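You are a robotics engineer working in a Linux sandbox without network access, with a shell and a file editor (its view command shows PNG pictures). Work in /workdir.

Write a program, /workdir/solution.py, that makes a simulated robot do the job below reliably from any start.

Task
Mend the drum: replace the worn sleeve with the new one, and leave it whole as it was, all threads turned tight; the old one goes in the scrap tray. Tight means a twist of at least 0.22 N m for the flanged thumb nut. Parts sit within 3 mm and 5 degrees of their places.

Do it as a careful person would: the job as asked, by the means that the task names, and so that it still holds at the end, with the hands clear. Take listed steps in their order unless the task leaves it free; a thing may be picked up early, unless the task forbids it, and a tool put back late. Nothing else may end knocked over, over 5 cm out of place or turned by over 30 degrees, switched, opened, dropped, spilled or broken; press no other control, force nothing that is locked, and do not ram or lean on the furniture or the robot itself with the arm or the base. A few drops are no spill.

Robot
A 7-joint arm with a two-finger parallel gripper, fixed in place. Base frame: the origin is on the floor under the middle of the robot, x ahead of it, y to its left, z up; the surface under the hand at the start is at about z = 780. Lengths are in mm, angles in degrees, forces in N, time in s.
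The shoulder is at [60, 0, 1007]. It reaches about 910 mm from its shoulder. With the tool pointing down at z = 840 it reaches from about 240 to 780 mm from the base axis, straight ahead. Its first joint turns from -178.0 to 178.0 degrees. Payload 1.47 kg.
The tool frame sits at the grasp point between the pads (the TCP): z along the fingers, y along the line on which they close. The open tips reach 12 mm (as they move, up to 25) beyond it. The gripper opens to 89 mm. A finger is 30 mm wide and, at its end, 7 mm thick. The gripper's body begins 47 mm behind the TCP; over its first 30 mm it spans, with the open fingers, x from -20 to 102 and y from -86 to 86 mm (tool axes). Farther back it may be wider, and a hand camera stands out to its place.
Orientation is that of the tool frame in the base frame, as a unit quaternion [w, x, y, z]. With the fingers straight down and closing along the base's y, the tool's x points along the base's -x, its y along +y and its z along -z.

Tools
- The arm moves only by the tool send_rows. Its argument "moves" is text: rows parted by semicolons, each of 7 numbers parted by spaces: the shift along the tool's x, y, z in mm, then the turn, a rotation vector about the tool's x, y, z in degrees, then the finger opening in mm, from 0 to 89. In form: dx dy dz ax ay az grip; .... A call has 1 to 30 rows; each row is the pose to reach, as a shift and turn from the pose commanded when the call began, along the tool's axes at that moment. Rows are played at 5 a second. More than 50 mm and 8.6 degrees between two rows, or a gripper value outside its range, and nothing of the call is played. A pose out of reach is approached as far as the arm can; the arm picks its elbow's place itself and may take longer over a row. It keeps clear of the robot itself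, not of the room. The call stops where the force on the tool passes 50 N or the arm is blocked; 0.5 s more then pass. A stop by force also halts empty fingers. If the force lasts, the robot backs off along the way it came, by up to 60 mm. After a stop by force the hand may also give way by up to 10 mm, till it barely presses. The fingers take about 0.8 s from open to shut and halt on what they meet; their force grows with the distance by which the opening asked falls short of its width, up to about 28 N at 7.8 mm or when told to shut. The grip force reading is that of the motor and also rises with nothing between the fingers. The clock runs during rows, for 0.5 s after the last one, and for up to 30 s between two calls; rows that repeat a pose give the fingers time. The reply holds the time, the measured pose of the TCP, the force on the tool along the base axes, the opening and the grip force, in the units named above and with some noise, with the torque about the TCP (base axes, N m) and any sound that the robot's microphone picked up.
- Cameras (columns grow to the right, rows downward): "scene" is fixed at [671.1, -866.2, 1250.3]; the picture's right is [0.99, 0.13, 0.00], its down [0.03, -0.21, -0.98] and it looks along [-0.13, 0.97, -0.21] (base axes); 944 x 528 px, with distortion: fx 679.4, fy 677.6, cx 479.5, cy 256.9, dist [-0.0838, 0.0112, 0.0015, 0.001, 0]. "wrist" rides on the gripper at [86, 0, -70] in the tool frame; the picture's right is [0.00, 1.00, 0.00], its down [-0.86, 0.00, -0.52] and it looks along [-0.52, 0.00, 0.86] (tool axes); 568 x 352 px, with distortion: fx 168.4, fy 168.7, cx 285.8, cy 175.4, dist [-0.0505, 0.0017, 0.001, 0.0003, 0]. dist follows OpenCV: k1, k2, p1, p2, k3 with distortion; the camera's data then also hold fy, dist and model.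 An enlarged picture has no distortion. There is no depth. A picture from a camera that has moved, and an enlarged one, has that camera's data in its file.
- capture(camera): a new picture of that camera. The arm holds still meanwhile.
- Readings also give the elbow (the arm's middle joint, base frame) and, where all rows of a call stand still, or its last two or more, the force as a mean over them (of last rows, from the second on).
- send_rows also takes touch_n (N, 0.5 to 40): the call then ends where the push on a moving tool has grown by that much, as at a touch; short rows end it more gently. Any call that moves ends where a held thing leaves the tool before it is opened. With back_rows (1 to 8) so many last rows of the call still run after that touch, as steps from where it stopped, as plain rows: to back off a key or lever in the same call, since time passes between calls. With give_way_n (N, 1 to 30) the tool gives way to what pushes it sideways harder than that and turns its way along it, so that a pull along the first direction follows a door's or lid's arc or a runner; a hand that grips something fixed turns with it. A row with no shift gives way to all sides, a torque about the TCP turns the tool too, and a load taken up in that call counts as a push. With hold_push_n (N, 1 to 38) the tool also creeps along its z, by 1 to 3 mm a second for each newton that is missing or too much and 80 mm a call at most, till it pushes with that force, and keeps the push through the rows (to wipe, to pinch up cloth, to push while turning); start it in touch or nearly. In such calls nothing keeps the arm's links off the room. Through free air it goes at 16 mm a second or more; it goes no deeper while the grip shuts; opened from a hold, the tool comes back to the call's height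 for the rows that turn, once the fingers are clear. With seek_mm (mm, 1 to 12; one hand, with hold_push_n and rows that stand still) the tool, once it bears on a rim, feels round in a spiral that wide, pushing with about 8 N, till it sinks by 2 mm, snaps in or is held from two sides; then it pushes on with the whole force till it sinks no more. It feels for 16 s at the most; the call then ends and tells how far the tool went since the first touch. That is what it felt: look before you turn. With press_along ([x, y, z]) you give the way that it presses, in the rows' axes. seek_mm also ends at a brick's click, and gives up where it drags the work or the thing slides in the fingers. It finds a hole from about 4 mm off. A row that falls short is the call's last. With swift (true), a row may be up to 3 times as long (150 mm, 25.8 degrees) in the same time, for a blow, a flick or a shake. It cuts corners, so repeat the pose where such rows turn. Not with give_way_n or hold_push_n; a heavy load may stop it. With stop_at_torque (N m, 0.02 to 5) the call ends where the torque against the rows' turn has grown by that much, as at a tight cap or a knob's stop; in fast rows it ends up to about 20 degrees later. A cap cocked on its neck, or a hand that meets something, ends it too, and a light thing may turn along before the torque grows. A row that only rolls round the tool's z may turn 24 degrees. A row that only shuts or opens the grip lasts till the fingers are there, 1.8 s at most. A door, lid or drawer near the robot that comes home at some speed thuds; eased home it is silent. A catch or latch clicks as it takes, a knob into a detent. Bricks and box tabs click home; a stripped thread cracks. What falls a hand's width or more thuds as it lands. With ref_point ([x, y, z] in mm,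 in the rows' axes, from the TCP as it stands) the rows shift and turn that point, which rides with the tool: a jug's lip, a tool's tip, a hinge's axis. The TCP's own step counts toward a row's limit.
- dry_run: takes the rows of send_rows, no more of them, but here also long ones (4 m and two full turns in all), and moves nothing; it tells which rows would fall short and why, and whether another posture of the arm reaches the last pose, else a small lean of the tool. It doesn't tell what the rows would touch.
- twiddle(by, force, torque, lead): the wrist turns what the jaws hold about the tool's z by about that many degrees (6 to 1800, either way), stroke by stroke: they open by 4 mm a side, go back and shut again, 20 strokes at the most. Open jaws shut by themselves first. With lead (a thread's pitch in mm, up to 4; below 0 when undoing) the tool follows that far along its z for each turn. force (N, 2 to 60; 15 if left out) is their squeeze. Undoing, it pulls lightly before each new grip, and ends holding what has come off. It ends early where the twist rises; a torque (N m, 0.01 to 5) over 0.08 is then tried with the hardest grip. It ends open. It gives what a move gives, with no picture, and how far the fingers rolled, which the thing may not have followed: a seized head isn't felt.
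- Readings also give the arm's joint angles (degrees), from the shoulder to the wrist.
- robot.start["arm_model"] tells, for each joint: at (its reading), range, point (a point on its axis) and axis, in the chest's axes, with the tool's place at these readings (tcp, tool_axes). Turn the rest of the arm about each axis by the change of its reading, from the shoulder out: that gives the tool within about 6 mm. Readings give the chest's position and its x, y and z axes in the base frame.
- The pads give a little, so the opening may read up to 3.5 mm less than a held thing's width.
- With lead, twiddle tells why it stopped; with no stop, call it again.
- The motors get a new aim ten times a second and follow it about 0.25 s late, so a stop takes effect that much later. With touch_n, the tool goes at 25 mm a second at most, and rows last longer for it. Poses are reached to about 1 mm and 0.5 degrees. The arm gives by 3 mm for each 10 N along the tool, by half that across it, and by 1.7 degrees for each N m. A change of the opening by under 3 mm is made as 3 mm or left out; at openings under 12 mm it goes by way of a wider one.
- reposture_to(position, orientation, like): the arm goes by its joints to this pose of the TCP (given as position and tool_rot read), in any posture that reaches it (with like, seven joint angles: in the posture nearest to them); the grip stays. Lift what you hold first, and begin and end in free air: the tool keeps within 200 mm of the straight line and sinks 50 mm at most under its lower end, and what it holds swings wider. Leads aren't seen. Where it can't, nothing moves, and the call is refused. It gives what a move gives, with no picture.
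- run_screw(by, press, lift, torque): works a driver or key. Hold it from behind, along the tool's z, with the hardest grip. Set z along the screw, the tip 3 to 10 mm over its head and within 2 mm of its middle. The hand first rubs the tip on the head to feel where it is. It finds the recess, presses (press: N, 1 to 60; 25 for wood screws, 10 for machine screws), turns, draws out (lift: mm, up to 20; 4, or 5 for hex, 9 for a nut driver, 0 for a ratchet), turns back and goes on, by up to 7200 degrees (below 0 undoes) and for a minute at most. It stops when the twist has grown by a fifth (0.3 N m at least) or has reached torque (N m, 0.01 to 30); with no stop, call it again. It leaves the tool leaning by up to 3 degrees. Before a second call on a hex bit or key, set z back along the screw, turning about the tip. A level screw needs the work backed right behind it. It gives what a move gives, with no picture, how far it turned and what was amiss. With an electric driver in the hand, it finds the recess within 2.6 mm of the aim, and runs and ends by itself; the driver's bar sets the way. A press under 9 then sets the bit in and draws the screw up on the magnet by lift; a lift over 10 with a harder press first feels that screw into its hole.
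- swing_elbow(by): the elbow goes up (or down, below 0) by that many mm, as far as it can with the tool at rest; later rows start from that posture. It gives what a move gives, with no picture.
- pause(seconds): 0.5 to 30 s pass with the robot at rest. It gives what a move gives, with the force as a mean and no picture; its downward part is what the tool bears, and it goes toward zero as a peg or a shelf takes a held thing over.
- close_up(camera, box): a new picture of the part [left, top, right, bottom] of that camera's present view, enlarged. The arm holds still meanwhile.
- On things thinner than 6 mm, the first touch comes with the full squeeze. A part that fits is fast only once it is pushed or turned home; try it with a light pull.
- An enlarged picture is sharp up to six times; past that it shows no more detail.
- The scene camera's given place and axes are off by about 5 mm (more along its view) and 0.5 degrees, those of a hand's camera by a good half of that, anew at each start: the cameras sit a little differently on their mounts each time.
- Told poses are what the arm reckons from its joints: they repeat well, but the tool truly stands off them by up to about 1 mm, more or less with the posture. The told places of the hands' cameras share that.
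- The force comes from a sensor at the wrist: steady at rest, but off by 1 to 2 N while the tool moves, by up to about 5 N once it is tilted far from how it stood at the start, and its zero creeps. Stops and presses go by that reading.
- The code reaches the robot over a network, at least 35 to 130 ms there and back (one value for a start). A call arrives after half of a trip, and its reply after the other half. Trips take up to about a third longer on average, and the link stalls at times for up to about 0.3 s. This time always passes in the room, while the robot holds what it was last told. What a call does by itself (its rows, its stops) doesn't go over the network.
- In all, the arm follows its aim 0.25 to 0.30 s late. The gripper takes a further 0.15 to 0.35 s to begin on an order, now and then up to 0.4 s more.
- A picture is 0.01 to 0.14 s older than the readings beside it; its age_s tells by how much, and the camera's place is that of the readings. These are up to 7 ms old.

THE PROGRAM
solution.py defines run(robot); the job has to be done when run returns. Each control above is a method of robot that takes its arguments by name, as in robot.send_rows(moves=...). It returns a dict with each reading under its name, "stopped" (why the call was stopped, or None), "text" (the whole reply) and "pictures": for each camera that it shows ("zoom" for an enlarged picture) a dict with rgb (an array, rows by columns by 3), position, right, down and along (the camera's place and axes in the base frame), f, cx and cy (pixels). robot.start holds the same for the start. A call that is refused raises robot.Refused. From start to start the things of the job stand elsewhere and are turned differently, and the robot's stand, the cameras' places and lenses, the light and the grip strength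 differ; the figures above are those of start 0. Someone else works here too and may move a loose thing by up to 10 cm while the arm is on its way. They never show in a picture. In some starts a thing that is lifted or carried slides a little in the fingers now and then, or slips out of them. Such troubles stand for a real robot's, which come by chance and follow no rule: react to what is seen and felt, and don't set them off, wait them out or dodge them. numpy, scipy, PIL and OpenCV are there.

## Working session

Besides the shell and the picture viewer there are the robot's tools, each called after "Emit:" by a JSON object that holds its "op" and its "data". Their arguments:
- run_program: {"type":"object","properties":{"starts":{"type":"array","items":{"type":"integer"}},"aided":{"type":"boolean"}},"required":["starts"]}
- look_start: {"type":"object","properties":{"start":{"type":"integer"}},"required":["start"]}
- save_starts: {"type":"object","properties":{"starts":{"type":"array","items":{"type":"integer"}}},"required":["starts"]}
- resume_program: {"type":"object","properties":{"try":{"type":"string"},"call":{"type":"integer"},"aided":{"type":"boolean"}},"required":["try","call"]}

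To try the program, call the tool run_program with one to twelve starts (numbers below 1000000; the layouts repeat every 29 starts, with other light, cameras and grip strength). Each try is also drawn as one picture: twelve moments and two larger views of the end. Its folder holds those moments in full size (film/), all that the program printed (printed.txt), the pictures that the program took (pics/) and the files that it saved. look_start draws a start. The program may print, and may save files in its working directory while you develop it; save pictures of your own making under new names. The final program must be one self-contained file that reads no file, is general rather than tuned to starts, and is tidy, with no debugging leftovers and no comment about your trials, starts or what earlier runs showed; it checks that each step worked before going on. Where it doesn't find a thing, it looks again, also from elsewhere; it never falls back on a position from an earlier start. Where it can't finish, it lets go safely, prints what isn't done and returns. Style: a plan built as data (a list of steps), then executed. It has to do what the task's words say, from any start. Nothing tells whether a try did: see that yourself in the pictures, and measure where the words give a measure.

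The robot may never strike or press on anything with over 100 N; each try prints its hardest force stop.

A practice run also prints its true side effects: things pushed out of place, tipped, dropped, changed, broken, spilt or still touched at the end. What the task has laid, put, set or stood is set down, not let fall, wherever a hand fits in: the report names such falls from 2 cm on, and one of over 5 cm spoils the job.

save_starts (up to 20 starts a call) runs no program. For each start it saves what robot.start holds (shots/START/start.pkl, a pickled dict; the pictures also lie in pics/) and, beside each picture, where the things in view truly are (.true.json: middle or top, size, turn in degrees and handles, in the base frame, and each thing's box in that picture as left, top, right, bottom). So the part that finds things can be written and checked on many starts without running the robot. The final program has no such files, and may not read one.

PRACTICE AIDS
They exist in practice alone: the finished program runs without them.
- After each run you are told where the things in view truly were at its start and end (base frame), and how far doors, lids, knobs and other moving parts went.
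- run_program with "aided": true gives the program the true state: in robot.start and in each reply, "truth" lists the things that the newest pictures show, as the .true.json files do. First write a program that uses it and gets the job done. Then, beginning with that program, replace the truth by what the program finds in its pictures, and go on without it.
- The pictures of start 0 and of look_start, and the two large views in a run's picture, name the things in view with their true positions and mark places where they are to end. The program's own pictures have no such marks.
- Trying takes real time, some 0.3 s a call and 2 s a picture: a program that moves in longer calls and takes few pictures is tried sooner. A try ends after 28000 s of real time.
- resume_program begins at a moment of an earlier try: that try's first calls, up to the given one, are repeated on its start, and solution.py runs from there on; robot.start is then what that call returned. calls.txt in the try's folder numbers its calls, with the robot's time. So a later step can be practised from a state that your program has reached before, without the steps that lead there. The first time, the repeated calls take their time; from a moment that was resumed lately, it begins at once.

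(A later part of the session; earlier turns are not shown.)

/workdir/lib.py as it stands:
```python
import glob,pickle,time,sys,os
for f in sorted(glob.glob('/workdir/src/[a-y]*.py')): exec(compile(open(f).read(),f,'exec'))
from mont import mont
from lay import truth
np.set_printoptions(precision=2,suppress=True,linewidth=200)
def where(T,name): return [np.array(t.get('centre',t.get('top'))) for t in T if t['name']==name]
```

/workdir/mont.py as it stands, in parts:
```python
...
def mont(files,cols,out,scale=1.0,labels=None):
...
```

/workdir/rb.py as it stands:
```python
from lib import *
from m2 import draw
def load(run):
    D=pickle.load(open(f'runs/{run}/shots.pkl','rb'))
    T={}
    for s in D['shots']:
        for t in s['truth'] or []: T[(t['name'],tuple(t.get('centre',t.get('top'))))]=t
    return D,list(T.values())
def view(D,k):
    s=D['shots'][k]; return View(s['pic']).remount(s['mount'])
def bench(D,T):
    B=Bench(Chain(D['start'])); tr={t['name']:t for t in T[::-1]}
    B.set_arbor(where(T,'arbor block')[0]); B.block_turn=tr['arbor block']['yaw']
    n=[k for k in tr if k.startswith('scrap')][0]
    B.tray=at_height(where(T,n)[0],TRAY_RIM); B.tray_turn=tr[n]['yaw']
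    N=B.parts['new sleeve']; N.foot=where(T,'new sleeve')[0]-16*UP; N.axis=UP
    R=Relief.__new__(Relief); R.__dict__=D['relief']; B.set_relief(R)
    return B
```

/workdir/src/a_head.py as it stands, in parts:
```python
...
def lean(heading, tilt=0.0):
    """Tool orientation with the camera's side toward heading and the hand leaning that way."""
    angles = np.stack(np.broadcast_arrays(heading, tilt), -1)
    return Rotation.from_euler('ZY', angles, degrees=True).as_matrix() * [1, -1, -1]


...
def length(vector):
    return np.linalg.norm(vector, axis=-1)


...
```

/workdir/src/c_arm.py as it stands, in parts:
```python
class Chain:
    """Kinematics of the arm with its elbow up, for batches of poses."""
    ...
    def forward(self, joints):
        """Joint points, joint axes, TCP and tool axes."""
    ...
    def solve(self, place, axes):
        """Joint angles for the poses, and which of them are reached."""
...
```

```bash
cd /workdir; for s in 1 10; do echo "== $s"; cat runs/011_start$s/printed.txt | tail -5; tail -3 runs/011_start$s/log.txt | cut -c1-200; ls runs/011_start$s; done; cat > lg.sh <<'E'
#!/bin/bash
# lg.sh run from to
awk -v a=$2 -v b=$3 '$1+0>=a && $1+0<=b' /workdir/runs/$1/log.txt | sed -E 's/ +/ /g; s/\. send //; s/ j3=-?[0-9]+//; s/(\.[0-9])0([] ])/\1\2/g; s/ zoom//; s/ tilt0//' | grep -v -E '>(fetch|sight_part|sight_arbor|has_slid|note_hold|take|put_aside|look_from)|<(sight_part|go_to_arbor|fetch|sight_arbor|look_from)|arbor block.*hand' | cut -c1-${4:-150}
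E
chmod +x lg.sh; echo; ./lg.sh 011_start3 240 251; echo; ./lg.sh 011_start9 178 190;  ./lg.sh 011_start9 243 254; echo; ./lg.sh 011_start12 255 268; for s in 0 2 3 4 5 6 8 9 11 12; do echo -n "$s: "; grep -o "cpu.*" runs/011_start$s/log.txt; done
```

```text
== 1
  39.3 #45  <find_square ([649.8 129.0 804.0] 78 0.11)
  39.3 #45  <find_square ([616.8 321.0 815.0] 3 0.38)
  39.3 #45  >spot_new_sleeve ..
calls.txt
film
film.png
log.txt
pics
printed.txt
solution.py
== 10
  45.0 #45  <find_square ([631.6 -219.9 804.0] 60 0.13)
  45.0 #45  <find_square ([799.6 -60.9 815.0] 63 0.39)
  45.0 #45  >spot_new_sleeve ..
calls.txt
film
film.png
log.txt
pics
printed.txt
solution.py

 243.3 #127 18 touch=6 [532.9 355.4 915.3] F [0.5 -0.3 -0.3] T-0.01 w55.2 
 244.5 #128 3 [533.0 355.3 915.6] F [0.46 -0.36 -0.31] T-0.01 w55.2 
 245.9 #129 1 [533.0 355.3 915.7] F [0.44 -0.38 -0.26] T-0.01 w38.8 
 247.1 #130 3 [533.0 355.3 915.7] F [0.46 -0.45 -0.16] T-0.01 w38.8 
 247.1 #130 H40.1/22.0/-0.2
 250.0 #131 18 touch=7 [532.7 355.4 976.3] F [0.4 -0.5 0.0] T-0.02 w28.4 in row 13: the held thing left the tool
 250.0 #131 TROUBLE the upper ring slipped out of the fingers
 250.0 #131 >lay_aside upper ring
 250.0 #131 >pick_up upper ring
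 250.0 #131 >search upper ring

 178.3 #92 3 [181.2 -595.9 974.0] F [0.03 0.27 -0.87] T0.01 w33.9 
 178.3 #92 H0.3/21.0/0.2
 180.4 #93 7 touch=7 [180.5 -595.6 1006.4] F [0.3 0.2 -0.9] T0.01 w33.9 
 180.4 #93 >set_down . table
 180.4 #93 >hover G([10.5 -616.1 780.0]H0.3/21.0/0.2 h25 room63 c-32) table
 183.4 #94 6 [10.9 -615.3 1006.5] F [0.1 0.2 -0.8] T0.01 w33.9 
 183.4 #95 PIC 24 flanged thumb nut [11.0, -616.0, 985.0] tilt1 hand[-0.1 0.5 21.5]
 183.4 #95 <locate_in_hand nut ([10.0 -615.8 974.4] 0.5 0.68)
 183.4 #95 <has_slid False
 188.0 #96 21 touch=6 [11.1 -615.5 932.4] F [0.1 0.2 0.3] T0.01 w22.1 in row 15: the held thing left the tool thud
 188.0 #96 TROUBLE the nut slipped out of the fingers
 188.0 #96 >lay_aside nut
 188.0 #96 >pick_up nut
 188.0 #96 >hover G([11.1 -615.5 780.0]H0.0/21.0/0.0 h25 room63 c12) nut
 189.5 #97 4 [10.9 -615.3 1005.5] F [0.1 0.2 0.1] T0.01 w49.3 
 243.2 #122 3 [174.0 -598.1 934.0] F [0.09 -0.11 0.6] T0.02 w64.7 
 244.7 #123 1 [173.9 -598.2 934.3] F [0.09 -0.34 0.87] T0.01 w47.9 
 245.9 #124 3 [173.8 -598.2 934.3] F [0.1 -0.9 1.5] T0.01 w47.9 
 245.9 #124 H40.2/28.7/0.3
 249.6 #125 15 touch=7 [174.3 -598.0 1003.7] F [0.1 -0.1 -0.1] T0.03 w47.9 
 249.6 #125 >set_down . table
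 249.6 #125 >hover G([35.5 -516.1 780.0]H40.2/28.7/0.3 h-153 room55 c-30) table
 252.4 #126 5 [29.7 -518.4 1003.4] F [0.0 -0.1 0.5] T0.02 w38.1 in row 5: the held thing left the tool thud
 252.4 #126 TROUBLE the arm was stopped on its way: stopped in row 5: the held thing left the tool; the commanded pose is now the measured one
 252.4 #126 >lay_aside yellow sleeve
 252.4 #126 >pick_up yellow sleeve
 252.4 #126 >hover G([29.7 -518.4 780.0]H40.0/28.0/0.0 h-153 room60 c12) yellow sleeve
 253.8 #127 3 [24.2 -521.1 1003.5] F [0.1 0.0 0.5] T0.01 w64.7 

 259.0 #128 18 touch=7 [352.7 483.5 1003.8] F [0.4 -0.2 -0.6] T0.03 w40.0 
 259.0 #128 >set_down . table
 259.0 #128 >hover G([530.7 545.7 780.0]H39.9/21.7/0.2 h-91 room32 c-25) table
 262.2 #129 7 [530.5 538.4 1004.0] F [0.2 -0.4 -0.5] T0.02 w40.0 
 262.2 #130 PIC 28 spacer ring [531.0, 544.0, 981.0] hand[10.4 -0.3 21.2]
 262.2 #130 <locate_in_hand upper ring ([530.3 544.2 975.1] 0.0 0.77)
 262.2 #130 <has_slid False
 266.6 #131 21 touch=6 [530.7 538.5 926.9] F [0.1 -0.2 0.0] T0.01 w28.5 in row 16: the held thing left the tool thud
 266.6 #131 TROUBLE the upper ring slipped out of the fingers
 266.6 #131 >lay_aside upper ring
 266.6 #131 >pick_up upper ring
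 266.6 #131 >hover G([530.7 538.5 780.0]H40.0/22.0/0.0 h-91 room26 c23) upper ring
0: cpu 70.81
2: cpu 71.54
3: cpu 214.33
4: cpu 73.42
5: cpu 68.25
6: cpu 54.94
8: cpu 80.72
9: cpu 153.20
11: cpu 195.46
12: cpu 71.93
```

```bash
cd /workdir && for s in 0 2 3 4 5 6 8 9 11 12; do echo "== $s"; grep -E "TROUBLE|<has_slid True" runs/011_start$s/log.txt | sed -E 's/ +/ /g; s/#[0-9]+ //; s/TROUBLE//; s/the //g' | cut -c1-50 | tr '\n' ';'; echo; done; echo; for s in 9 12; do grep -A14 "thud" runs/011_start$s/log.txt | grep -E "PIC" | cut -c1-120; done; grep -B3 "<has_slid True" runs/011_start{0,2,3,4,6,9,11,12}/log.txt | grep -E "locate_in| H" | sed -E 's/ +/ /g; s/runs.011_//; s/.log.txt-//' | head -30
```

```text
== 0
 633.9  hand met something on its way down; 711.6  fingers did not get nut;
== 2
 531.0 <has_slid True;
== 3
 250.0  upper ring slipped out of fingers; 364.0  hand does not get at upper ring; 475.2  hand does not get at upper ring; 545.3  upper ring is nowhere to be seen; 668.5  upper ring is nowhere to be seen; 738.4  upper ring is nowhere to be seen; 808.5  upper ring is nowhere to be seen; 875.9  upper ring is nowhere to be seen;
== 4
 482.8  new sleeve has to be gripped anew;
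== 5
 299.3  fingers did not get blue sleeve; 319.2  fingers did not get blue sleeve; 339.9  fingers did not get blue sleeve; 350.6  hand met something on its way down; 426.5  hand met something on its way down; 436.5  lower ring found no ground at table; 454.4  lower ring found no ground at table; 471.8  lower ring found no ground at table; 489.2  lower ring found no ground at table; 506.6  lower ring found no ground at table; 524.0  lower ring found no ground at table; 541.4  lower ring found no ground at table;
== 6
 412.9  scrap tray is not where it was; 412.9  scrap tray is not where it was; 412.9  scrap tray is not where it was; 412.9  scrap tray is not where it was; 412.9  scrap tray is not where it was; 412.9  scrap tray is not where it was; 412.9  scrap tray is not where it was; 412.9  scrap tray is not where it was;
== 8
 468.5 <has_slid True; 508.3  fingers did not get new sleeve; 569.4  new sleeve has to be gripped anew; 666.3 <has_slid True; 683.9  new sleeve has to be gripped anew; 786.7  new sleeve has to be gripped anew; 810.6 <has_slid True; 813.5 <has_slid True; 816.8 <has_slid True; 819.6 <has_slid True; 838.5  new sleeve has to be gripped anew; 872.9 <has_slid True; 890.6  new sleeve has to be gripped anew; 991.4  new sleeve has to be gripped anew;1087.5  new sleeve has to be gripped anew;
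== 9
 188.0  nut slipped out of fingers; 252.4  arm was stopped on its way: stopped in row; 286.1  hand does not get at yellow sleeve; 311.7  hand does not get at yellow sleeve; 337.6  hand does not get at yellow sleeve; 362.6  hand does not get at yellow sleeve; 385.4  hand does not get at yellow sleeve; 409.5  hand does not get at yellow sleeve;
== 11
 235.7 <has_slid True; 541.8  new sleeve has to be gripped anew; 772.1  fingers did not get upper ring;1116.5  nut does not get tight;1120.1  arm was stopped on its way: stopped in row;1241.7  nut is nowhere to be seen;1306.6  nut is nowhere to be seen;1357.7  nut is nowhere to be seen;1409.9  nut is nowhere to be seen;1461.2  nut is nowhere to be seen;
== 12
 266.6  upper ring slipped out of fingers; 797.9 <has_slid True;

 198.4 #102    PIC 25 zoom flanged thumb nut [12.0, -615.0, 790.0] tilt0 hand[1.5 -0.1 96.1]
 260.9 #131    PIC 28 zoom yellow sleeve [87.0, -463.0, 796.0] tilt180 hand[-1.9 24.2 125.3]
 276.9 #137    PIC 29 zoom spacer ring [539.0, 542.0, 786.0] tilt0 hand[55.2 -8.3 82.2]
start2 531.0 #248 <locate_in_hand lower ring ([449.3 -380.1 974.3] 1.00 0.89)
start2 531.0 #248 H39.0/22.1/2.5
start11 235.7 #114 <locate_in_hand yellow sleeve ([807.3 -121.6 968.4] 0.50 0.90)
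start11 235.7 #114 H39.2/27.3/3.0
start12 797.9 #407 <locate_in_hand yellow sleeve ([349.3 493.8 967.1] 1.00 0.81)
start12 797.9 #407 H38.9/28.3/3.7
```

```bash
cd /workdir && ./lg.sh 011_start5 272 302; echo ...; ./lg.sh 011_start5 345 400 | head -50
```

```text
 274.6 #133 13 touch=3 [477.1 375.6 809.3] F [0.0 0.6 0.4] T0.03 w38.5 in row 11: touch
 274.6 #133 >let_go [471.3 377.7 780.0]
 275.8 #134 1 [477.1 375.6 809.3] F [-0.34 0.28 0.04] T0.02 w54.4 
 278.3 #135 9 [477.0 375.3 1003.4] F [-0.5 0.3 -0.7] T0.0 w54.4 
 278.3 #135 >lay_aside blue sleeve
 278.3 #135 >pull_off blue sleeve
 278.3 #135 >go_to_arbor blue sleeve 854.0 -144.00
 278.3 #135 >hover G([391.7 547.6 854.0]H40.0/28.0/0.0 h139 room45 c14) drum
 281.9 #136 21 [449.0 417.3 1006.7] F [-0.4 0.2 0.0] T0.03 w64.4 
 282.7 #137 18 [448.6 416.8 1006.2] F [-0.4 0.4 0.0] T0.03 w64.4 
 282.7 #138 <locate blue sleeve ([391.4 548.3 854.0] 0.79)
 284.2 #139 3 [448.7 416.8 1006.3] F [-0.71 0.17 0.03] T0.03 w64.4 
 285.0 #140 15 [448.7 416.8 1006.4] F [-0.6 0.4 0.0] T0.03 w64.4 
 285.9 #141 15 [447.0 417.1 1005.4] F [-0.4 0.0 -0.3] T0.01 w64.4 
 286.7 #142 15 [445.9 417.7 1004.9] F [-0.8 0.3 0.0] T0.04 w64.4 
 291.6 #143 21 touch=6 [465.3 438.1 905.0] F [-0.6 -0.1 0.1] T0.01 w64.4 
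 292.7 #144 2 touch=6 [467.3 440.2 895.2] F [-0.6 0.0 -0.4] T0.02 w64.4 
 293.9 #145 3 [467.5 439.9 895.4] F [-0.47 -0.04 -0.1] T0.01 w64.4 
 294.7 #146 15 [463.8 444.6 895.5] F [-0.5 0.6 -0.4] T0.05 w64.4 
 295.6 #147 15 [462.0 444.6 895.2] F [-0.8 0.3 -0.1] T0.04 w64.4 
 296.4 #148 15 [460.4 445.0 894.4] F [-0.5 0.3 -0.1] T0.03 w64.4 
 297.8 #149 1 [460.2 445.2 894.3] F [-0.56 0.33 -0.1] T0.05 w37.7 
 299.3 #150 1 [460.2 445.2 894.3] F [-0.58 0.35 -0.05] T0.04 w64.4 
 299.3 #150 TROUBLE the fingers did not get the blue sleeve
 299.3 #150 >lay_aside blue sleeve
 299.3 #150 >pull_off blue sleeve
 299.3 #150 >go_to_arbor blue sleeve 854.0 -144.00
 299.3 #150 >hover G([391.4 548.3 854.0]H40.0/28.0/0.0 h139 room46 c14) drum
 301.2 #151 6 [442.6 426.0 983.7] F [-0.6 0.1 0.1] T0.03 w64.4 
...
 345.4 #185 10 [417.2 459.3 957.0] F [-0.4 -0.1 -0.4] T0.03 w64.4 
 346.3 #186 10 [416.1 460.3 957.2] F [-0.5 0.5 -0.3] T0.03 w64.4 
 347.1 #187 10 [412.8 464.1 958.8] F [-0.7 0.5 -0.2] T0.04 w64.4 
 350.6 #188 21 touch=6 [417.6 476.3 899.4] F [0.2 -1.6 1.8] T0.04 w64.4 in row 15: touch
 350.6 #188 TROUBLE the hand met something on its way down
 350.6 #188 >lay_aside blue sleeve
 350.6 #188 >pull_off blue sleeve
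 350.6 #188 >go_to_arbor blue sleeve 854.0 -144.00
 350.6 #188 >hover G([391.5 547.9 854.0]H40.0/28.0/0.0 h139 room45 c14) drum
 351.7 #189 5 [416.2 474.5 921.4] F [-0.6 0.5 -0.2] T0.05 w64.4 
 354.4 #190 9 [399.5 547.3 944.5] F [13.3 -11.3 30.1] T-0.26 w64.4 
 354.4 #191 <locate blue sleeve ([400.7 543.3 854.0] 0.20)
 354.4 #191 >find_block
 357.2 #192 8 [397.4 539.0 932.6] F [-0.4 0.5 -0.3] T0.0 w64.4 
 357.2 #193 <find_square ([394.5 553.9 804.0] 3 0.11)
 357.2 #193 >hover G([394.5 553.9 854.0]H40.0/28.0/0.0 h144 room45 c13) drum
 359.9 #194 8 [388.1 555.9 920.4] F [-0.2 0.2 0.0] T0.0 w64.4 
 359.9 #195 <locate blue sleeve ([395.8 554.7 854.0] 0.63)
 361.4 #196 3 [389.6 556.2 919.4] F [-0.29 0.42 0.02] T0.0 w64.4 
 362.9 #197 4 [390.0 558.5 1004.1] F [-0.39 -0.03 0.24] T-0.01 w64.4 
 367.7 #198 21 touch=6 [390.2 558.6 899.7] F [-0.3 0.3 0.2] T-0.01 w64.4 
 368.8 #199 2 touch=6 [390.4 559.0 890.0] F [-0.5 0.0 -0.1] T0.03 w64.4 
 370.0 #200 3 [390.3 559.0 890.4] F [-0.37 0.11 -0.03] T0.01 w64.4 
 371.2 #201 3 [390.9 558.4 889.0] F [-0.32 0.42 0.08] T-0.01 w64.4 
 372.7 #202 1 [390.8 558.6 889.3] F [-0.22 0.6 0.39] T0.0 w48.1 
 373.9 #203 3 [390.8 558.6 889.3] F [-0.1 0.93 0.98] T-0.01 w48.1 
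 373.9 #203 H40.2/27.7/-0.1
 378.8 #204 21 touch=7 [390.6 557.9 993.0] F [-0.4 0.4 -0.7] T-0.01 w48.1 
 379.8 #205 2 touch=7 [390.4 558.1 1003.2] F [-0.2 0.5 -1.1] T-0.03 w48.1 
 379.8 #205 >set_down . table
 379.8 #205 >hover G([621.3 452.7 780.0]H40.2/27.7/-0.1 h159 room38 c-24) table
 382.7 #206 7 [615.8 453.9 1002.9] F [0.1 0.4 -0.5] T-0.03 w48.1 
 382.7 #207 PIC 36 blue sleeve [621.0, 452.0, 983.0] hand[8.6 0.1 18.8]
 382.7 #207 <locate_in_hand blue sleeve ([622.0 451.8 968.1] 0.0 0.75)
 382.7 #207 <has_slid False
 388.0 #208 21 touch=6 [615.1 453.9 900.1] F [-0.3 0.5 -0.6] T-0.03 w48.1 
 391.6 #209 15 touch=6 [615.0 453.8 826.4] F [-0.3 0.2 -0.5] T0.0 w48.1 
 394.3 #210 13 touch=3 [615.0 453.7 815.3] F [-0.6 -0.1 0.4] T0.0 w48.1 in row 11: touch
 394.3 #210 >let_go [621.3 452.7 780.0]
 395.6 #211 1 [615.0 453.6 815.3] F [-0.25 0.13 0.33] T-0.03 w65.1 
 398.0 #212 9 [615.1 454.1 1003.1] F [-0.3 0.4 0.1] T-0.02 w65.1 
 398.0 #212 >lay_aside lower ring
 398.0 #212 >pull_off lower ring
 398.0 #212 >go_to_arbor lower ring 842.0 -144.00
 398.0 #212 >hover G([395.8 554.7 842.0]H40.0/22.0/0.0 h144 room44 c14) drum
```

```bash
cd /workdir && sed -n '136,138p' runs/011_start5/calls.txt | cut -c1-300 ; sed -n '136,138p' runs/011_start5/calls.txt | rev | cut -c1-300 | rev; awk '$1>=250 && $1<283' runs/011_start5/log.txt | grep -E "hover|send" | sed -E 's/ +/ /g; s/F \[[^]]*\]//' ; ./lg.sh 011_start5 408 437 | cut -c1-120
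```

```text
136 281.9 s send_rows
137 282.7 s send_rows
138 282.8 s close_up
 251.7 #127 . send 18 touch=7 [386.3 551.6 1003.0]  T0.02 w38.5 j3=1 
 251.7 #127 >hover G([471.3 377.7 780.0]H40.0/21.7/-0.1 h-17 room62 c-26) table
 257.9 #128 . send 21 [440.1 432.5 1005.2]  T0.04 w38.5 j3=1 
 262.1 #129 . send 18 [477.8 375.8 1003.7]  T0.02 w38.5 j3=0 
 267.9 #131 . send 21 touch=6 [477.2 375.7 900.9]  T-0.02 w38.5 j3=0 
 271.7 #132 . send 16 touch=6 [476.7 375.5 821.5]  T0.00 w38.5 j3=0 
 274.6 #133 . send 13 touch=3 [477.1 375.6 809.3]  T0.03 w38.5 j3=0 in row 11: touch
 275.8 #134 . send 1 [477.1 375.6 809.3]  T0.02 w54.4 j3=0 
 278.3 #135 . send 9 [477.0 375.3 1003.4]  T0.00 w54.4 j3=2 
 278.3 #135 >hover G([391.7 547.6 854.0]H40.0/28.0/0.0 h139 room45 c14) drum
 281.9 #136 . send 21 [449.0 417.3 1006.7]  T0.03 w64.4 j3=5 
 282.7 #137 . send 18 [448.6 416.8 1006.2]  T0.03 w64.4 j3=5 
 408.7 #217 6 touch=6 [391.2 558.8 872.4] F [-0.3 0.5 0.2] T-0.02 w55.1 
 409.9 #218 3 [391.2 558.7 872.2] F [-0.14 0.47 0.25] T-0.02 w55.1 
 411.4 #219 1 [391.2 558.7 872.3] F [-0.16 0.5 0.3] T-0.02 w38.1 
 412.6 #220 3 [391.2 558.7 872.3] F [-0.09 0.57 0.45] T-0.02 w38.1 
 412.6 #220 H40.0/22.6/-0.0
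 417.4 #221 21 touch=7 [391.3 558.6 974.3] F [-0.4 0.5 -0.6] T-0.01 w38.1 
 419.3 #222 6 touch=7 [390.9 558.9 1004.0] F [-0.2 0.6 -0.6] T-0.04 w38.1 
 419.3 #222 >set_down . table
 419.3 #222 >hover G([571.3 627.7 780.0]H40.0/22.6/-0.0 h-89 room47 c-25) table
 421.9 #223 21 [401.0 566.5 1009.9] F [0.1 0.0 -0.6] T0.0 w38.1 
 422.8 #224 21 [400.4 566.5 1008.5] F [0.2 0.5 -0.3] T-0.03 w38.1 
 423.9 #225 9 [392.6 565.0 1005.9] F [-0.5 0.0 -0.5] T0.03 w38.1 
 423.9 #226 PIC 38 spacer ring [398.0, 567.0, 981.0] tilt19 hand[11.3 -0.6 22.9]
 423.9 #226 <locate_in_hand lower ring ([396.6 561.8 972.3] -14.0 0.48)
 423.9 #226 <has_slid False
 426.5 #227 21 touch=6 [395.3 570.2 989.0] F [-0.2 0.4 0.5] T0.0 w38.1 in row 6: touch
 426.5 #227 TROUBLE the hand met something on its way down
 426.5 #227 >lay_aside lower ring
 426.5 #227 >set_down . table
 426.5 #227 >hover G([571.3 627.7 780.0]H40.0/22.6/-0.0 h-89 room47 c-26) table
 428.1 #228 2 [394.1 569.8 992.3] F [-0.4 0.4 -0.4] T0.0 w38.1 
 429.9 #229 21 [403.2 577.0 997.3] F [-0.5 0.3 -0.2] T0.01 w38.1 
 430.7 #230 20 [403.2 576.7 995.9] F [-0.3 0.2 -0.4] T0.01 w38.1 
 430.7 #231 PIC 39 spacer ring [410.0, 582.0, 973.0] tilt30 hand[10.6 -0.3 22.0]
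 430.7 #231 <locate_in_hand lower ring ([407.6 581.6 969.3] -21.0 0.34)
 430.7 #231 <has_slid False
 432.9 #232 21 touch=6 [404.4 579.4 987.0] F [-0.2 0.3 -0.2] T0.0 w38.1 
 434.3 #233 16 touch=6 [407.6 584.5 973.5] F [-0.2 0.0 -0.3] T0.01 w38.1 
 436.5 #234 13 touch=3 [409.1 587.3 963.9] F [-0.1 0.5 -0.3] T-0.02 w38.1 
 436.5 #234 TROUBLE the lower ring found no ground at the table
 436.5 #234 >lay_aside lower ring
 436.5 #234 >set_down . table
 436.5 #234 >hover G([571.3 627.7 780.0]H40.0/22.6/-0.0 h-89 room47 c-31) tablebash: rev: command not found
bash: rev: command not found
```

```bash
cd /workdir && ./lg.sh 011_start8 466 469 | cut -c1-120; echo; ./lg.sh 011_start8 520 556 | cut -c1-120; grep -E ">hover.*new sleeve| H[0-9-]" runs/011_start8/log.txt | awk '$1>480' | sed -E 's/ +/ /g; s/#[0-9]+//' | head -20
```

```text
 468.5 #232 19 [310.7 461.9 1002.8] F [0.1 -0.3 -0.6] T-0.03 w47.7 
 468.5 #233 PIC 35 worn sleeve [302.0, 463.0, 984.0] tilt1 hand[5.5 -0.6 20.0]
 468.5 #233 <locate_in_hand worn sleeve ([298.3 462.5 968.7] 1.5 0.73)
 468.5 #233 H38.9/26.7/5.3
 468.5 #233 <has_slid True
 468.5 #233 >hover G([304.0 462.6 784.0]H38.9/26.7/5.3 h2 room19 c32) scrap tray

 521.3 #260 6 [619.8 247.3 1003.7] F [0.2 -0.1 -1.0] T0.02 w64.9 
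 523.7 #261 8 [628.1 229.9 1016.7] F [-0.1 0.6 -0.5] T0.0 w64.9 
 523.7 #262 <locate new sleeve ([640.0 185.7 780.0] 0.95)
 523.7 #262 >hover G([640.0 185.7 780.0]H0.0/25.0/0.0 h23 room36 c40) new sleeve
 531.5 #263 16 [640.0 185.7 1006.4] F [0.0 0.8 -0.4] T0.0 w64.9 
 536.4 #264 21 touch=6 [640.0 185.5 904.5] F [0.2 0.7 -0.1] T0.0 w64.9 
 537.6 #265 3 touch=6 [639.9 185.5 890.4] F [0.1 0.9 -0.3] T0.01 w64.9 
 538.8 #266 3 [639.6 185.4 890.3] F [0.17 0.76 -0.33] T0.0 w64.9 
 538.8 #267 PIC 40 new sleeve [637.0, 186.0, 796.0] hand[-2.2 -1.6 94.3]
 538.8 #267 <locate new sleeve ([636.1 187.8 780.0] 0.94)
 539.9 #268 1 [636.1 187.8 889.6] F [-0.1 0.8 -0.4] T0.0 w64.9 
 542.3 #269 9 touch=6 [636.0 187.7 850.1] F [0.0 0.9 -0.3] T0.0 w64.9 
 543.5 #270 3 [636.0 187.7 850.1] F [0.04 0.83 -0.22] T0.01 w64.9 
 545.7 #271 8 touch=6 [635.7 187.8 814.9] F [0.2 0.7 -0.5] T0.02 w64.9 
 547.0 #272 3 [635.8 187.8 815.3] F [0.17 0.71 -0.34] T0.0 w64.9 
 548.4 #273 1 [636.0 187.2 816.1] F [0.4 0.27 0.15] T-0.01 w47.7 
 548.4 #273 H0.0/26.1/-0.3
 551.0 #274 9 [635.4 187.7 1005.9] F [0.1 0.8 -0.7] T0.0 w47.7 
 551.0 #274 >thread new sleeve
 551.0 #274 >go_to_arbor new sleeve 810.0 144.00
 551.0 #274 >set_down . table
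 551.0 #274 >hover G([627.0 229.6 780.0]H0.0/26.1/-0.3 h2 room50 c-32) table
 553.8 #275 6 [626.5 229.4 1005.7] F [0.4 0.8 -0.8] T0.01 w47.7 
 553.8 #276 PIC 41 new sleeve [627.0, 230.0, 986.0] hand[0.5 -0.5 19.7]
 553.8 #276 <locate_in_hand new sleeve ([623.0 230.3 975.3] 17.5 0.35)
 553.8 #276 <has_slid False
 485.2  >hover G([613.0 249.6 780.0]H40.0/28.0/0.0 h-66 room23 c27) new sleeve
 508.3  >hover G([617.2 253.1 780.0]H40.0/28.0/0.0 h-66 room22 c28) new sleeve
 523.7  >hover G([640.0 185.7 780.0]H0.0/25.0/0.0 h23 room36 c40) new sleeve
 548.4  H0.0/26.1/-0.3
 569.4  >hover G([627.0 229.6 780.0]H40.0/28.0/0.0 h172 room40 c28) new sleeve
 594.6  H40.1/28.7/0.1
 666.3  H40.9/26.8/-1.4
 683.9  >hover G([627.0 204.6 780.0]H40.0/28.0/0.0 h-125 room25 c28) new sleeve
 703.2  H40.4/27.7/0.4
 786.7  >hover G([627.0 204.6 780.0]H40.0/28.0/0.0 h-125 room25 c28) new sleeve
 805.9  H39.9/28.0/0.1
 810.6  H39.7/25.9/-1.2
 813.5  H35.1/23.9/-2.3
 816.8  H39.0/26.0/2.9
 819.6  H40.5/26.2/14.8
 838.5  >hover G([627.0 229.6 780.0]H40.0/28.0/0.0 h-128 room32 c27) new sleeve
 847.2  >hover G([623.0 214.7 780.0]H40.0/28.0/0.0 h-124 room38 c20) new sleeve
 867.6  H40.3/28.9/-0.0
 872.9  H33.4/23.5/-3.7
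 890.6  >hover G([652.0 254.6 780.0]H40.0/28.0/0.0 h-87 room20 c30) new sleeve
```

```bash
cd /workdir && cat > t1.py <<'E'
from rb import *
D,T=load('011_start5'); C=Chain(D['start'])
print(D['start']['arm_model']['range'])
for p,h in (([386.3,551.6,1003],139),([477,375,1003],-17),([391,559,1004],144),([571,621,1004],-89)):
    print(C.solve(np.array(p,float),lean(h,40)))
D,T=load('011_start8')
print(D['mount'])
ks=[k for k,s in enumerate(D['shots']) if 460<s['clock']<830 and s['tag'].endswith(('has_slid','sight_arbor'))]
print([(k,round(D['shots'][k]['clock'])) for k in ks])
mont([view(D,k).rgb[...,::-1] for k in ks[:4]+ks[-8:]],4,'v/a.png',0.65,ks[:4]+ks[-8:])
E
python3 t1.py; ./lg.sh 011_start8 597 632 | cut -c1-110; grep -E "<locate (yellow|collar|blue|worn|upper|lower)|calibrate" runs/011_start8/log.txt | awk '$1<470' | tail -14 | sed -E 's/ +/ /g'
```

```text
[[-175.0, 175.0], [-116.0, 118.0], [-175.0, 175.0], [-3.0, 181.0], [-175.0, 175.0], [-95.0, 178.0], [-175.0, 175.0]]
(array([[ 73.56,  56.05,   0.  ,  33.41, -37.44, 105.92, -71.05]]), array([ True]))
(array([[ 28.82,  43.58,   0.  ,  52.59,  29.65, 111.28,  49.92]]), array([ True]))
(array([[ 73.42,  51.86,   0.  ,  40.98, -38.01, 100.11, -73.11]]), array([ True]))
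(array([[ 43.74,  56.96,   0.  ,  38.56,  33.23,  59.48, 121.93]]), array([ True]))
[-0.88  2.18 -0.45  0.56  0.03  0.16]
[(35, 468), (36, 470), (41, 554), (43, 611), (44, 611), (45, 666), (46, 669), (48, 708), (49, 708), (50, 771), (52, 811), (53, 811), (54, 814), (55, 814), (56, 817), (57, 820), (58, 823)]
 597.0 #294 9 [621.1 226.2 1004.1] F [0.3 1.5 -1.9] T-0.16 w48.1 
 597.0 #294 >thread new sleeve
 597.0 #294 >go_to_arbor new sleeve 810.0 144.00
 597.0 #294 >hover G([551.4 325.8 810.0]H40.1/28.7/0.1 h-81 room45 c13) drum
 602.4 #295 21 [603.4 214.0 1008.8] F [0.2 1.3 -1.5] T-0.06 w48.1 
 607.2 #296 21 [568.8 259.4 1007.5] F [0.2 0.6 -1.1] T0.0 w48.1 
 611.2 #297 17 [552.2 319.1 1004.1] F [0.2 0.0 -1.5] T0.02 w48.1 
 611.2 #298 <locate collar ([551.1 326.1 804.0] 0.82)
 611.2 #299 PIC 44 new sleeve [550.0, 326.0, 983.0] hand[8.2 1.2 20.7]
 611.2 #299 <locate_in_hand new sleeve ([552.6 324.7 969.7] 0.5 0.71)
 611.2 #299 <has_slid False
 613.3 #300 3 [552.1 319.4 994.6] F [0.3 0.2 -1.6] T0.03 w48.1 
 613.3 #300 >slip_on 810.0 -36.40
 615.2 #301 7 touch=5 [552.0 319.4 988.5] F [-0.2 0.1 -0.7] T0.05 w48.1 in row 7: touch
 615.2 #301 <slip_on False
 616.4 #302 3 [552.1 319.5 988.6] F [-0.3 0.1 -1.1] T0.04 w48.1 
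 617.4 #303 2 [552.1 319.3 994.8] F [0.5 0.0 -1.7] T0.04 w48.1 
 618.6 #304 3 [552.4 317.9 995.2] F [0.4 0.2 -1.6] T0.03 w48.1 
 619.9 #305 3 [552.1 317.8 993.9] F [0.4 0.2 -1.6] T0.03 w48.1 
 621.1 #306 3 [553.2 317.6 994.3] F [0.3 0.3 -1.8] T0.02 w48.1 
 622.3 #307 3 [551.9 317.5 994.5] F [0.2 0.3 -1.6] T0.02 w48.1 
 622.3 #307 >slip_on 810.0 -36.40
 624.1 #308 7 touch=5 [551.9 318.1 988.8] F [-0.2 0.4 -0.5] T0.01 w48.1 in row 7: touch
 624.1 #308 <slip_on False
 625.4 #309 3 [551.7 317.7 988.8] F [-0.2 1.4 -0.6] T0.01 w48.1 
 626.4 #310 2 [551.7 317.1 994.4] F [0.2 0.2 -1.5] T0.01 w48.1 
 627.6 #311 3 [551.8 320.8 994.5] F [0.3 0.2 -1.5] T0.03 w48.1 
 628.8 #312 3 [551.3 321.6 994.0] F [0.3 0.1 -1.5] T0.02 w48.1 
 630.0 #313 3 [552.5 321.8 994.9] F [0.2 0.0 -1.4] T0.01 w48.1 
 631.2 #314 3 [551.8 321.7 994.6] F [0.3 0.1 -1.4] T0.04 w48.1 
 631.2 #314 >slip_on 810.0 -36.40
 10.9 #17 <locate yellow sleeve ([547.2 325.1 898.0] 0.64)
 10.9 #17 <locate yellow sleeve ([547.0 325.1 898.0] 0.63)
 10.9 #17 <locate yellow sleeve ([547.1 325.1 898.0] 0.65)
 10.9 #17 <locate yellow sleeve ([547.2 324.6 898.0] 0.63)
 10.9 #17 <locate yellow sleeve ([547.3 325.1 898.0] 0.66)
 10.9 #17 <locate yellow sleeve ([547.1 325.3 898.0] 0.64)
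 10.9 #17 <locate yellow sleeve ([547.1 325.2 898.0] 0.65)
 10.9 #17 <calibrate yellow sleeve [547.0 324.6 898.0]
 68.7 #48 <locate yellow sleeve ([550.7 325.3 898.0] 0.72)
 202.9 #111 <locate yellow sleeve ([550.2 327.3 898.0] 0.73)
 261.8 #137 <locate upper ring ([551.0 326.7 886.0] 0.74)
 308.7 #159 <locate blue sleeve ([551.2 326.4 854.0] 0.83)
 373.4 #187 <locate lower ring ([551.4 326.5 842.0] 0.76)
 425.0 #212 <locate worn sleeve ([551.4 325.8 810.0] 0.86)
```

View /workdir/v/a.png

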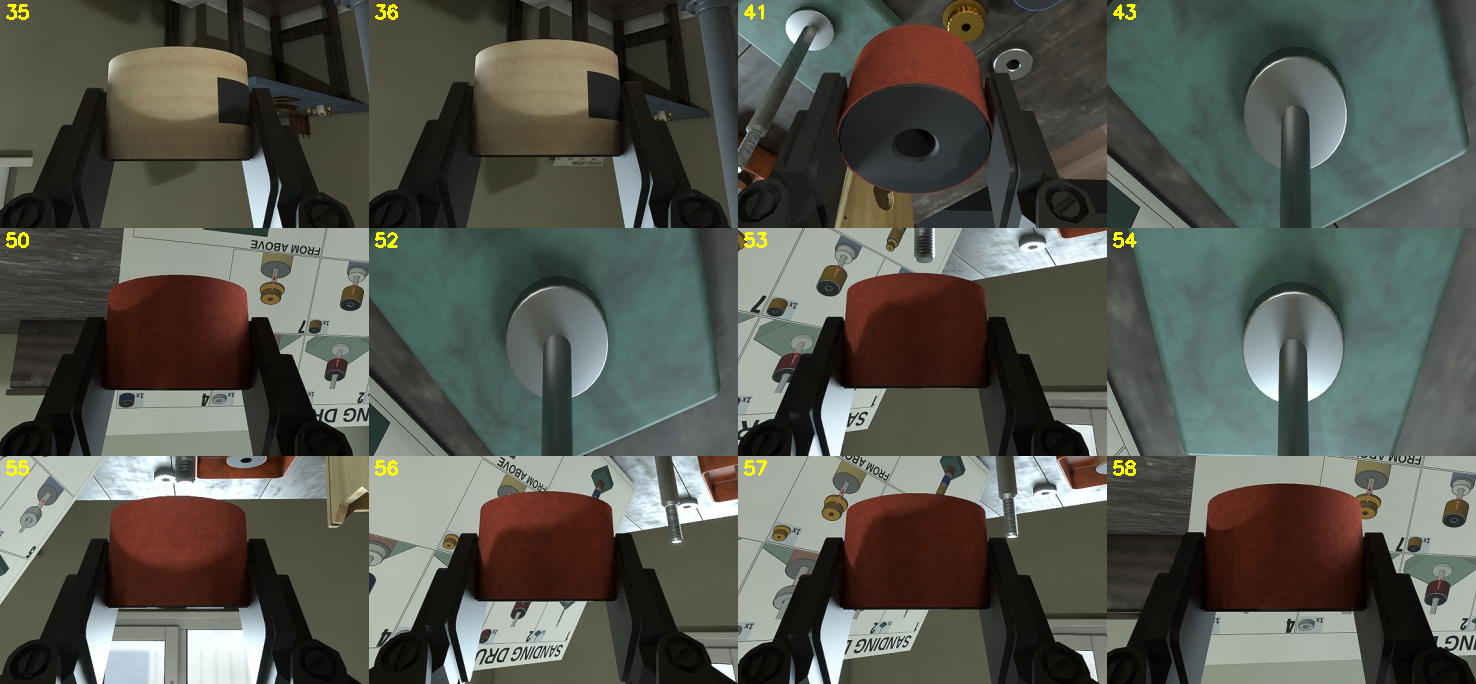

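```bash
cd /workdir && grep -E "send|repo|view_from|spot_drum" runs/011_start8/log.txt | head -13 | sed -E 's/ +/ /g; s/F \[[^]]*\]//'; cat > t1.py <<'E'
from rb import *
D,T=load('011_start8'); C=Chain(D['start']); print(D['start']['joint angles'],D['start']['position'])
J=np.array([[0,20,0,a,0,70,0.] for a in (0,10,20,25,30,35,40,45,50,60,70,128,150)]); P,H,tcp,tool=C.forward(J)
print(length(P[:,5]-C.shoulder), length(P[:,1]-C.shoulder)[0], ((P[0,4:]-tcp[0])@tool[0]))
E
python3 t1.py; echo; ./lg.sh 011_start11 1040 1075 | cut -c1-100 | head -24; echo; ./lg.sh 011_start0 622 640 | cut -c1-110 | tail -14
```

```text
 0.0 #0 >spot_drum
 0.0 #1 <spot_drum [556.0 335.9 780.0]
 0.0 #1 >view_from 54.78 499.09 110 0
 2.6 #2 . send 10 [418.7 269.4 1166.7]  T0.01 w88.8 j3=27 
 2.6 #3 <view_from .
 4.2 #4 . send 4 [465.2 154.8 1113.4]  T0.00 w88.8 j3=31 
 5.9 #6 . send 5 [541.9 217.5 1012.5]  T0.00 w88.8 j3=41 
 6.9 #8 . send 6 [531.9 209.7 1012.3]  T-0.01 w88.8 j3=46 
 7.8 #10 . send 12 [532.0 210.0 1012.5]  T0.00 w88.8 j3=46 
 9.1 #12 . send 3 [484.3 224.5 1012.8]  T0.00 w88.8 j3=43 
 10.0 #14 . send 12 [485.4 224.4 1013.0]  T0.00 w88.8 j3=43 
 10.9 #16 . send 6 [485.4 224.4 1012.9]  T0.00 w88.8 j3=43 
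 10.9 #17 >view_from -0.24 405.32 -90 -15
[-94.1, -50.3, 42.4, 94.0, 37.5, 121.3, 138.0] [391.6, 7.7, 1208.4]
[635.95 644.69 648.57 648.66 647.54 645.19 641.61 636.83 630.84 615.31 595.13 396.79 292.93] 0.0 [[ -76.02    0.11 -246.8 ]
 [ -76.02    0.11 -246.8 ]
 [  -0.      0.07 -149.8 ]]

1040.0 #487 1 [700.5 71.4 961.8] F [0.41 -0.45 0.86] T0.06 w34.0 
1040.0 #487 <twist 0.10
1041.1 #488 2 [700.6 71.5 961.8] F [1.0 -0.5 0.4] T0.39 w34.0 
1041.1 #488 >twist
1041.9 #489 1 [700.6 71.5 961.8] F [0.69 -0.38 0.75] T0.2 w34.0 
1042.7 #490 1 [700.6 71.5 961.8] F [0.72 -0.11 0.84] T0.15 w34.0 
1042.7 #490 <twist 0.20
1043.8 #491 2 [700.6 71.5 961.8] F [0.8 -0.3 0.4] T0.37 w34.0 
1043.8 #491 >twist
1044.6 #492 1 [700.6 71.5 961.8] F [0.53 -0.31 0.62] T0.16 w34.0 
1045.4 #493 1 [700.6 71.5 961.8] F [0.5 -0.24 0.76] T0.11 w34.0 
1045.4 #493 <twist 0.16
1046.5 #494 2 [700.6 71.5 961.8] F [0.4 -0.6 0.3] T0.34 w34.0 
1046.5 #494 >twist
1047.3 #495 1 [700.6 71.5 961.7] F [0.16 -0.46 0.43] T0.12 w34.0 
1048.1 #496 1 [700.6 71.5 961.7] F [0.15 -0.34 0.58] T0.04 w34.0 
1048.1 #496 <twist 0.12
1049.2 #497 2 [700.6 71.6 961.7] F [0.5 -0.1 0.4] T0.3 w34.0 
1049.2 #497 >twist
1050.0 #498 1 [700.6 71.6 961.7] F [0.43 -0.16 0.6] T0.19 w34.0 
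1050.8 #499 1 [700.6 71.6 961.7] F [0.5 -0.03 0.68] T0.12 w34.0 
1050.8 #499 <twist 0.19
1051.9 #500 2 [700.7 71.7 961.6] F [0.5 -0.4 0.4] T0.23 w34.0 
1051.9 #500 >twist

 624.0 #312 1 [594.8 303.1 915.9] F [-0.42 -0.07 0.53] T0.06 w55.2 
 625.6 #313 5 [594.8 303.1 1003.1] F [-0.3 0.2 0.0] T0.03 w55.2 
 625.6 #313 >fit yellow sleeve
 625.6 #313 >pick_up yellow sleeve
 625.6 #313 >hover G([651.3 102.1 780.0]H40.0/28.0/0.0 h-60 room40 c19) yellow sleeve
 628.8 #314 21 [604.2 238.2 1008.2] F [-0.6 -0.2 0.3] T0.03 w65.2 
 629.8 #315 18 [604.3 238.4 1008.3] F [-0.7 0.0 0.2] T0.04 w65.2 
 633.9 #316 21 touch=6 [618.4 251.8 934.4] F [-2.0 -1.3 0.8] T0.13 w65.2 in row 18: touch
 633.9 #316 TROUBLE the hand met something on its way down
 633.9 #316 >fit yellow sleeve
 633.9 #316 >pick_up yellow sleeve
 633.9 #316 >hover G([651.3 102.1 780.0]H40.0/28.0/0.0 h-60 room40 c18) yellow sleeve
 634.9 #317 4 [617.2 252.1 957.1] F [-0.5 -0.2 0.3] T0.03 w65.2 
 640.0 #318 21 [634.4 140.1 960.6] F [-0.3 -0.6 -0.2] T-0.03 w65.2 
```

```bash
cd /workdir && for s in 0 2 4 11 12; do echo "== $s"; sed -n '/>screw_down/,/>let_go\|TROUBLE/p' runs/011_start$s/log.txt | grep -E "stop_" | sed -E 's/.*send ([0-9]+).*\[[-0-9.]+ [-0-9.]+ ([0-9.]+)\] F \[([^]]*)\] (T[-0-9.]+) w[0-9.]+ j3=[-0-9]+ ?(in row [0-9]+)?.*/\2 [\3] \4 \5;/' | tr -d '\n'; echo;  sed -n '/>screw_down/,/>let_go\|TROUBLE/p' runs/011_start$s/log.txt | tac | sed '/stop_/,$d' | tac | grep send | sed -E 's/.*send ([0-9]+).* T([-0-9.]+) .*/\1:\2/; s/^1://; s/^2:/|/' | tr '\n' ' '; echo; done
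```

```text
== 0
967.0 [-4.2 0.5 -1.4] T0.04 ;966.6 [-0.1 2.3 0.3] T0.04 ;964.9 [-4.0 -1.8 0.2] T0.03 ;965.2 [-2.7 2.0 0.6] T0.04 ;964.3 [-3.2 -0.9 0.7] T0.01 ;963.3 [-3.0 1.0 0.1] T0.02 ;962.8 [-4.4 -1.2 0.0] T-0.01 ;962.1 [-1.9 0.1 0.9] T-0.14 in row 12;
0.00 0.00 0.00 0.10 |0.11 0.02 0.16 |0.12 0.20 0.20 |0.19 0.11 0.21 |0.15 0.16 0.25 |0.23 0.27 0.21 |0.34 0.33 0.15 |0.27 0.16 0.22 |0.51 0.22 0.34 |0.54 0.24 0.21 |0.63 0.51 0.38 
== 2
966.8 [2.0 -2.8 -3.1] T0.03 ;966.5 [-0.7 -2.9 0.4] T0.02 ;965.4 [-0.6 -2.0 0.2] T-0.04 ;965.4 [3.1 -2.3 0.4] T0.02 ;963.8 [-0.2 -2.9 0.2] T-0.01 ;962.9 [2.9 -1.9 0.0] T0.02 ;962.2 [-0.5 -2.0 -0.1] T-0.02 ;962.6 [-0.70 0.20 0.10] T-0.01 in row 12;
-0.01 -0.01 -0.02 0.12 |0.37 0.15 0.24 |0.42 0.16 0.31 |0.33 0.49 0.26 |0.53 0.52 0.39 
== 4
966.8 [0.5 1.9 -3.0] T0.02 ;966.9 [-2.3 0.9 0.7] T0.01 ;965.9 [-1.8 0.6 0.5] T-0.03 ;964.7 [-1.8 0.6 0.4] T-0.02 ;964.1 [-2.7 1.0 0.2] T0.03 ;963.7 [-2.8 -1.6 0.9] T0.02 ;962.2 [-0.70 -0.60 0.40] T-0.01 ;961.5 [-0.5 -1.4 0.4] T-0.08 in row 16;
0.01 4:0.01 0.01 0.01 0.11 |0.18 0.01 -0.03 |0.15 0.02 -0.08 |0.10 0.09 -0.13 |0.06 0.06 0.03 |0.04 -0.05 0.01 |-0.03 -0.15 -0.20 |-0.05 -0.05 -0.15 |0.20 0.04 -0.06 |0.56 0.33 0.51 
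== 11
967.0 [-2.5 -2.1 -0.7] T0.05 ;965.9 [-1.9 -3.4 0.4] T0.05 ;965.7 [0.6 -1.2 0.2] T0.02 ;964.7 [-0.1 -1.2 0.3] T0.00 ;963.8 [-1.8 -2.5 0.4] T0.05 ;962.6 [-1.4 -3.0 0.4] T0.03 ;962.4 [-2.1 -2.6 0.4] T0.04 ;961.7 [-0.20 0.00 0.50] T-0.26 in row 14;
0.01 4:0.01 0.01 0.01 -0.01 |0.31 0.13 0.05 |0.26 0.10 0.06 |0.39 0.20 0.15 |0.37 0.16 0.11 |0.34 0.12 0.04 |0.30 0.19 0.12 |0.23 0.10 0.05 |0.24 0.20 0.22 |0.16 0.11 0.15 |0.08 0.06 0.03 |0.04 0.03 0.02 |0.05 0.04 0.04 |0.05 0.06 0.02 |0.09 0.05 0.04 |0.07 0.04 0.03 |0.06 0.02 0.02 |0.07 0.03 0.03 |0.06 0.07 0.05 |0.06 0.04 0.04 |0.06 0.05 0.05 |0.09 0.05 0.05 |0.07 0.06 0.02 |0.06 0.05 0.02 |0.06 0.06 0.02 |0.11 0.10 0.07 |0.09 0.06 0.04 |0.10 0.03 0.06 |0.12 0.10 0.07 |0.13 0.13 0.06 |0.13 0.03 0.06 
== 12
966.9 [1.5 -0.4 -2.4] T0.03 ;966.5 [1.7 4.1 0.2] T0.02 ;965.2 [1.9 0.0 0.5] T-0.02 ;964.3 [2.0 4.5 0.3] T0.03 ;964.0 [1.1 0.3 0.1] T0.03 ;963.5 [1.6 4.2 0.2] T0.01 ;962.6 [1.3 -0.6 0.3] T-0.01 ;962.4 [0.20 0.20 0.30] T0.09 in row 11;
0.00 -0.01 -0.01 0.20 |0.38 0.22 0.19 |0.34 0.00 0.03 |0.45 0.48 0.04 
```

```bash
cd /workdir && awk '$1>1055 && $1<1072' runs/011_start11/log.txt | grep send | sed -E 's/ +/ /g; s/j3=[-0-9]+//' | cut -d' ' -f1,5- | head -12; ./lg.sh 011_start11 1114 1121 | grep -v twist; grep -h -i -E "crack|click" runs/011_*/log.txt | head; python3 - <<'E'
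import pickle
D=pickle.load(open('/workdir/runs/011_start11/shots.pkl','rb'))
last=None
for s in D['shots']:
    for t in s['truth'] or []:
        if t['name']=='arbor block' and (t['centre'],t['yaw'])!=last: last=(t['centre'],t['yaw']); print(round(s['clock']),last)
print([k for k in D['start']]); print([t for t in D['start']['truth'] if 'nut' in t['name']])
E
grep -n -i -E "twiddle" runs/00[3-7]*/solution.py | head; tail -12 runs/007_start29/printed.txt | cut -c1-200
```

```text
1055.4 1 [700.8 71.8 961.5] F [0.52 -0.29 0.30] T0.20 w33.7  
1056.2 1 [700.8 71.8 961.4] F [0.56 -0.17 0.30] T0.22 w33.7  
1057.3 2 [701.1 71.8 961.2] F [0.90 -0.20 0.50] T0.16 w33.7  
1058.1 1 [701.1 71.8 961.2] F [0.68 -0.12 0.35] T0.11 w33.7  
1059.0 1 [701.1 71.8 961.2] F [0.61 -0.12 0.39] T0.15 w33.7  
1060.8 2 [701.1 71.8 960.9] F [0.6 -0.4 -1.5] T0.08 w33.7  
1061.6 1 [701.1 71.8 960.9] F [0.3 -0.4 -2.2] T0.06 w33.7  
1062.5 1 [701.1 71.8 960.9] F [-0.0 -0.4 -2.7] T0.03 w33.7  
1063.5 2 [701.1 71.8 960.8] F [0.2 0.0 -3.7] T0.04 w33.7  
1064.3 1 [701.1 71.8 960.8] F [-0.5 -0.1 -3.1] T0.03 w33.7  
1065.2 1 [701.1 71.8 960.8] F [-0.5 -0.1 -3.1] T0.02 w33.7  
1066.2 2 [701.1 71.8 960.8] F [0.3 -0.1 -3.4] T0.05 w33.7  
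1114.9 #569 2 [701.6 71.9 960.6] F [-0.6 -0.3 -3.0] T0.13 w33.3 
1115.7 #570 1 [701.6 71.9 960.6] F [-0.7 -0.4 -2.9] T0.03 w33.3 
1116.5 #571 1 [701.6 71.9 960.6] F [-0.6 -0.4 -2.9] T0.06 w33.3 
1116.5 #571 TROUBLE the nut does not get tight
1116.5 #571 >fit nut
1116.5 #571 >thread nut
1116.5 #571 >go_to_arbor nut 937.3 144.00
1116.5 #571 >hover G([701.0 71.7 780.0]H-0.1/20.8/0.2 h150 room0 c0) drum
1118.3 #572 3 [698.7 73.2 960.7] F [-4.0 1.9 -0.8] T-0.02 w33.3 in row 3: the arm was blocked
1120.1 #573 21 [702.9 70.6 1030.4] F [0.2 -0.1 -0.6] T0.01 w0.0 in row 6: the held thing left the tool
1120.1 #573 TROUBLE the arm was stopped on its way: stopped in row 6: the held thing left the tool; the commanded pose is now the measured one
1120.1 #573 >fit nut
1120.1 #573 >pick_up nut
1120.1 #573 >search nut
0 ([700.0, 72.0, 867.0], 3.0)
1125 ([693.0, 71.0, 867.0], 11.0)
['stopped', 'text', 'clock', 'position', 'tool_rot', 'ft_force', 'wrist_torque', 'gripper_width', 'finger_force', 'joint angles', 'elbow', 'chest position', 'chest axes', 'truth', 'pictures', 'arm_model']
[{'name': 'flanged thumb nut', 'centre': [700.0, 72.0, 940.0], 'size': [42.0, 40.0, 20.0], 'yaw': 3.0, 'tilt': 0, 'foot_top_z': [930.0, 950.0]}]
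runs/005_start0/solution.py:96:        a.last = robot.twiddle(by=-360 if k < 2 else -1800, lead=-1.25, force=20); a.sync(); a.show('tw', True)
```

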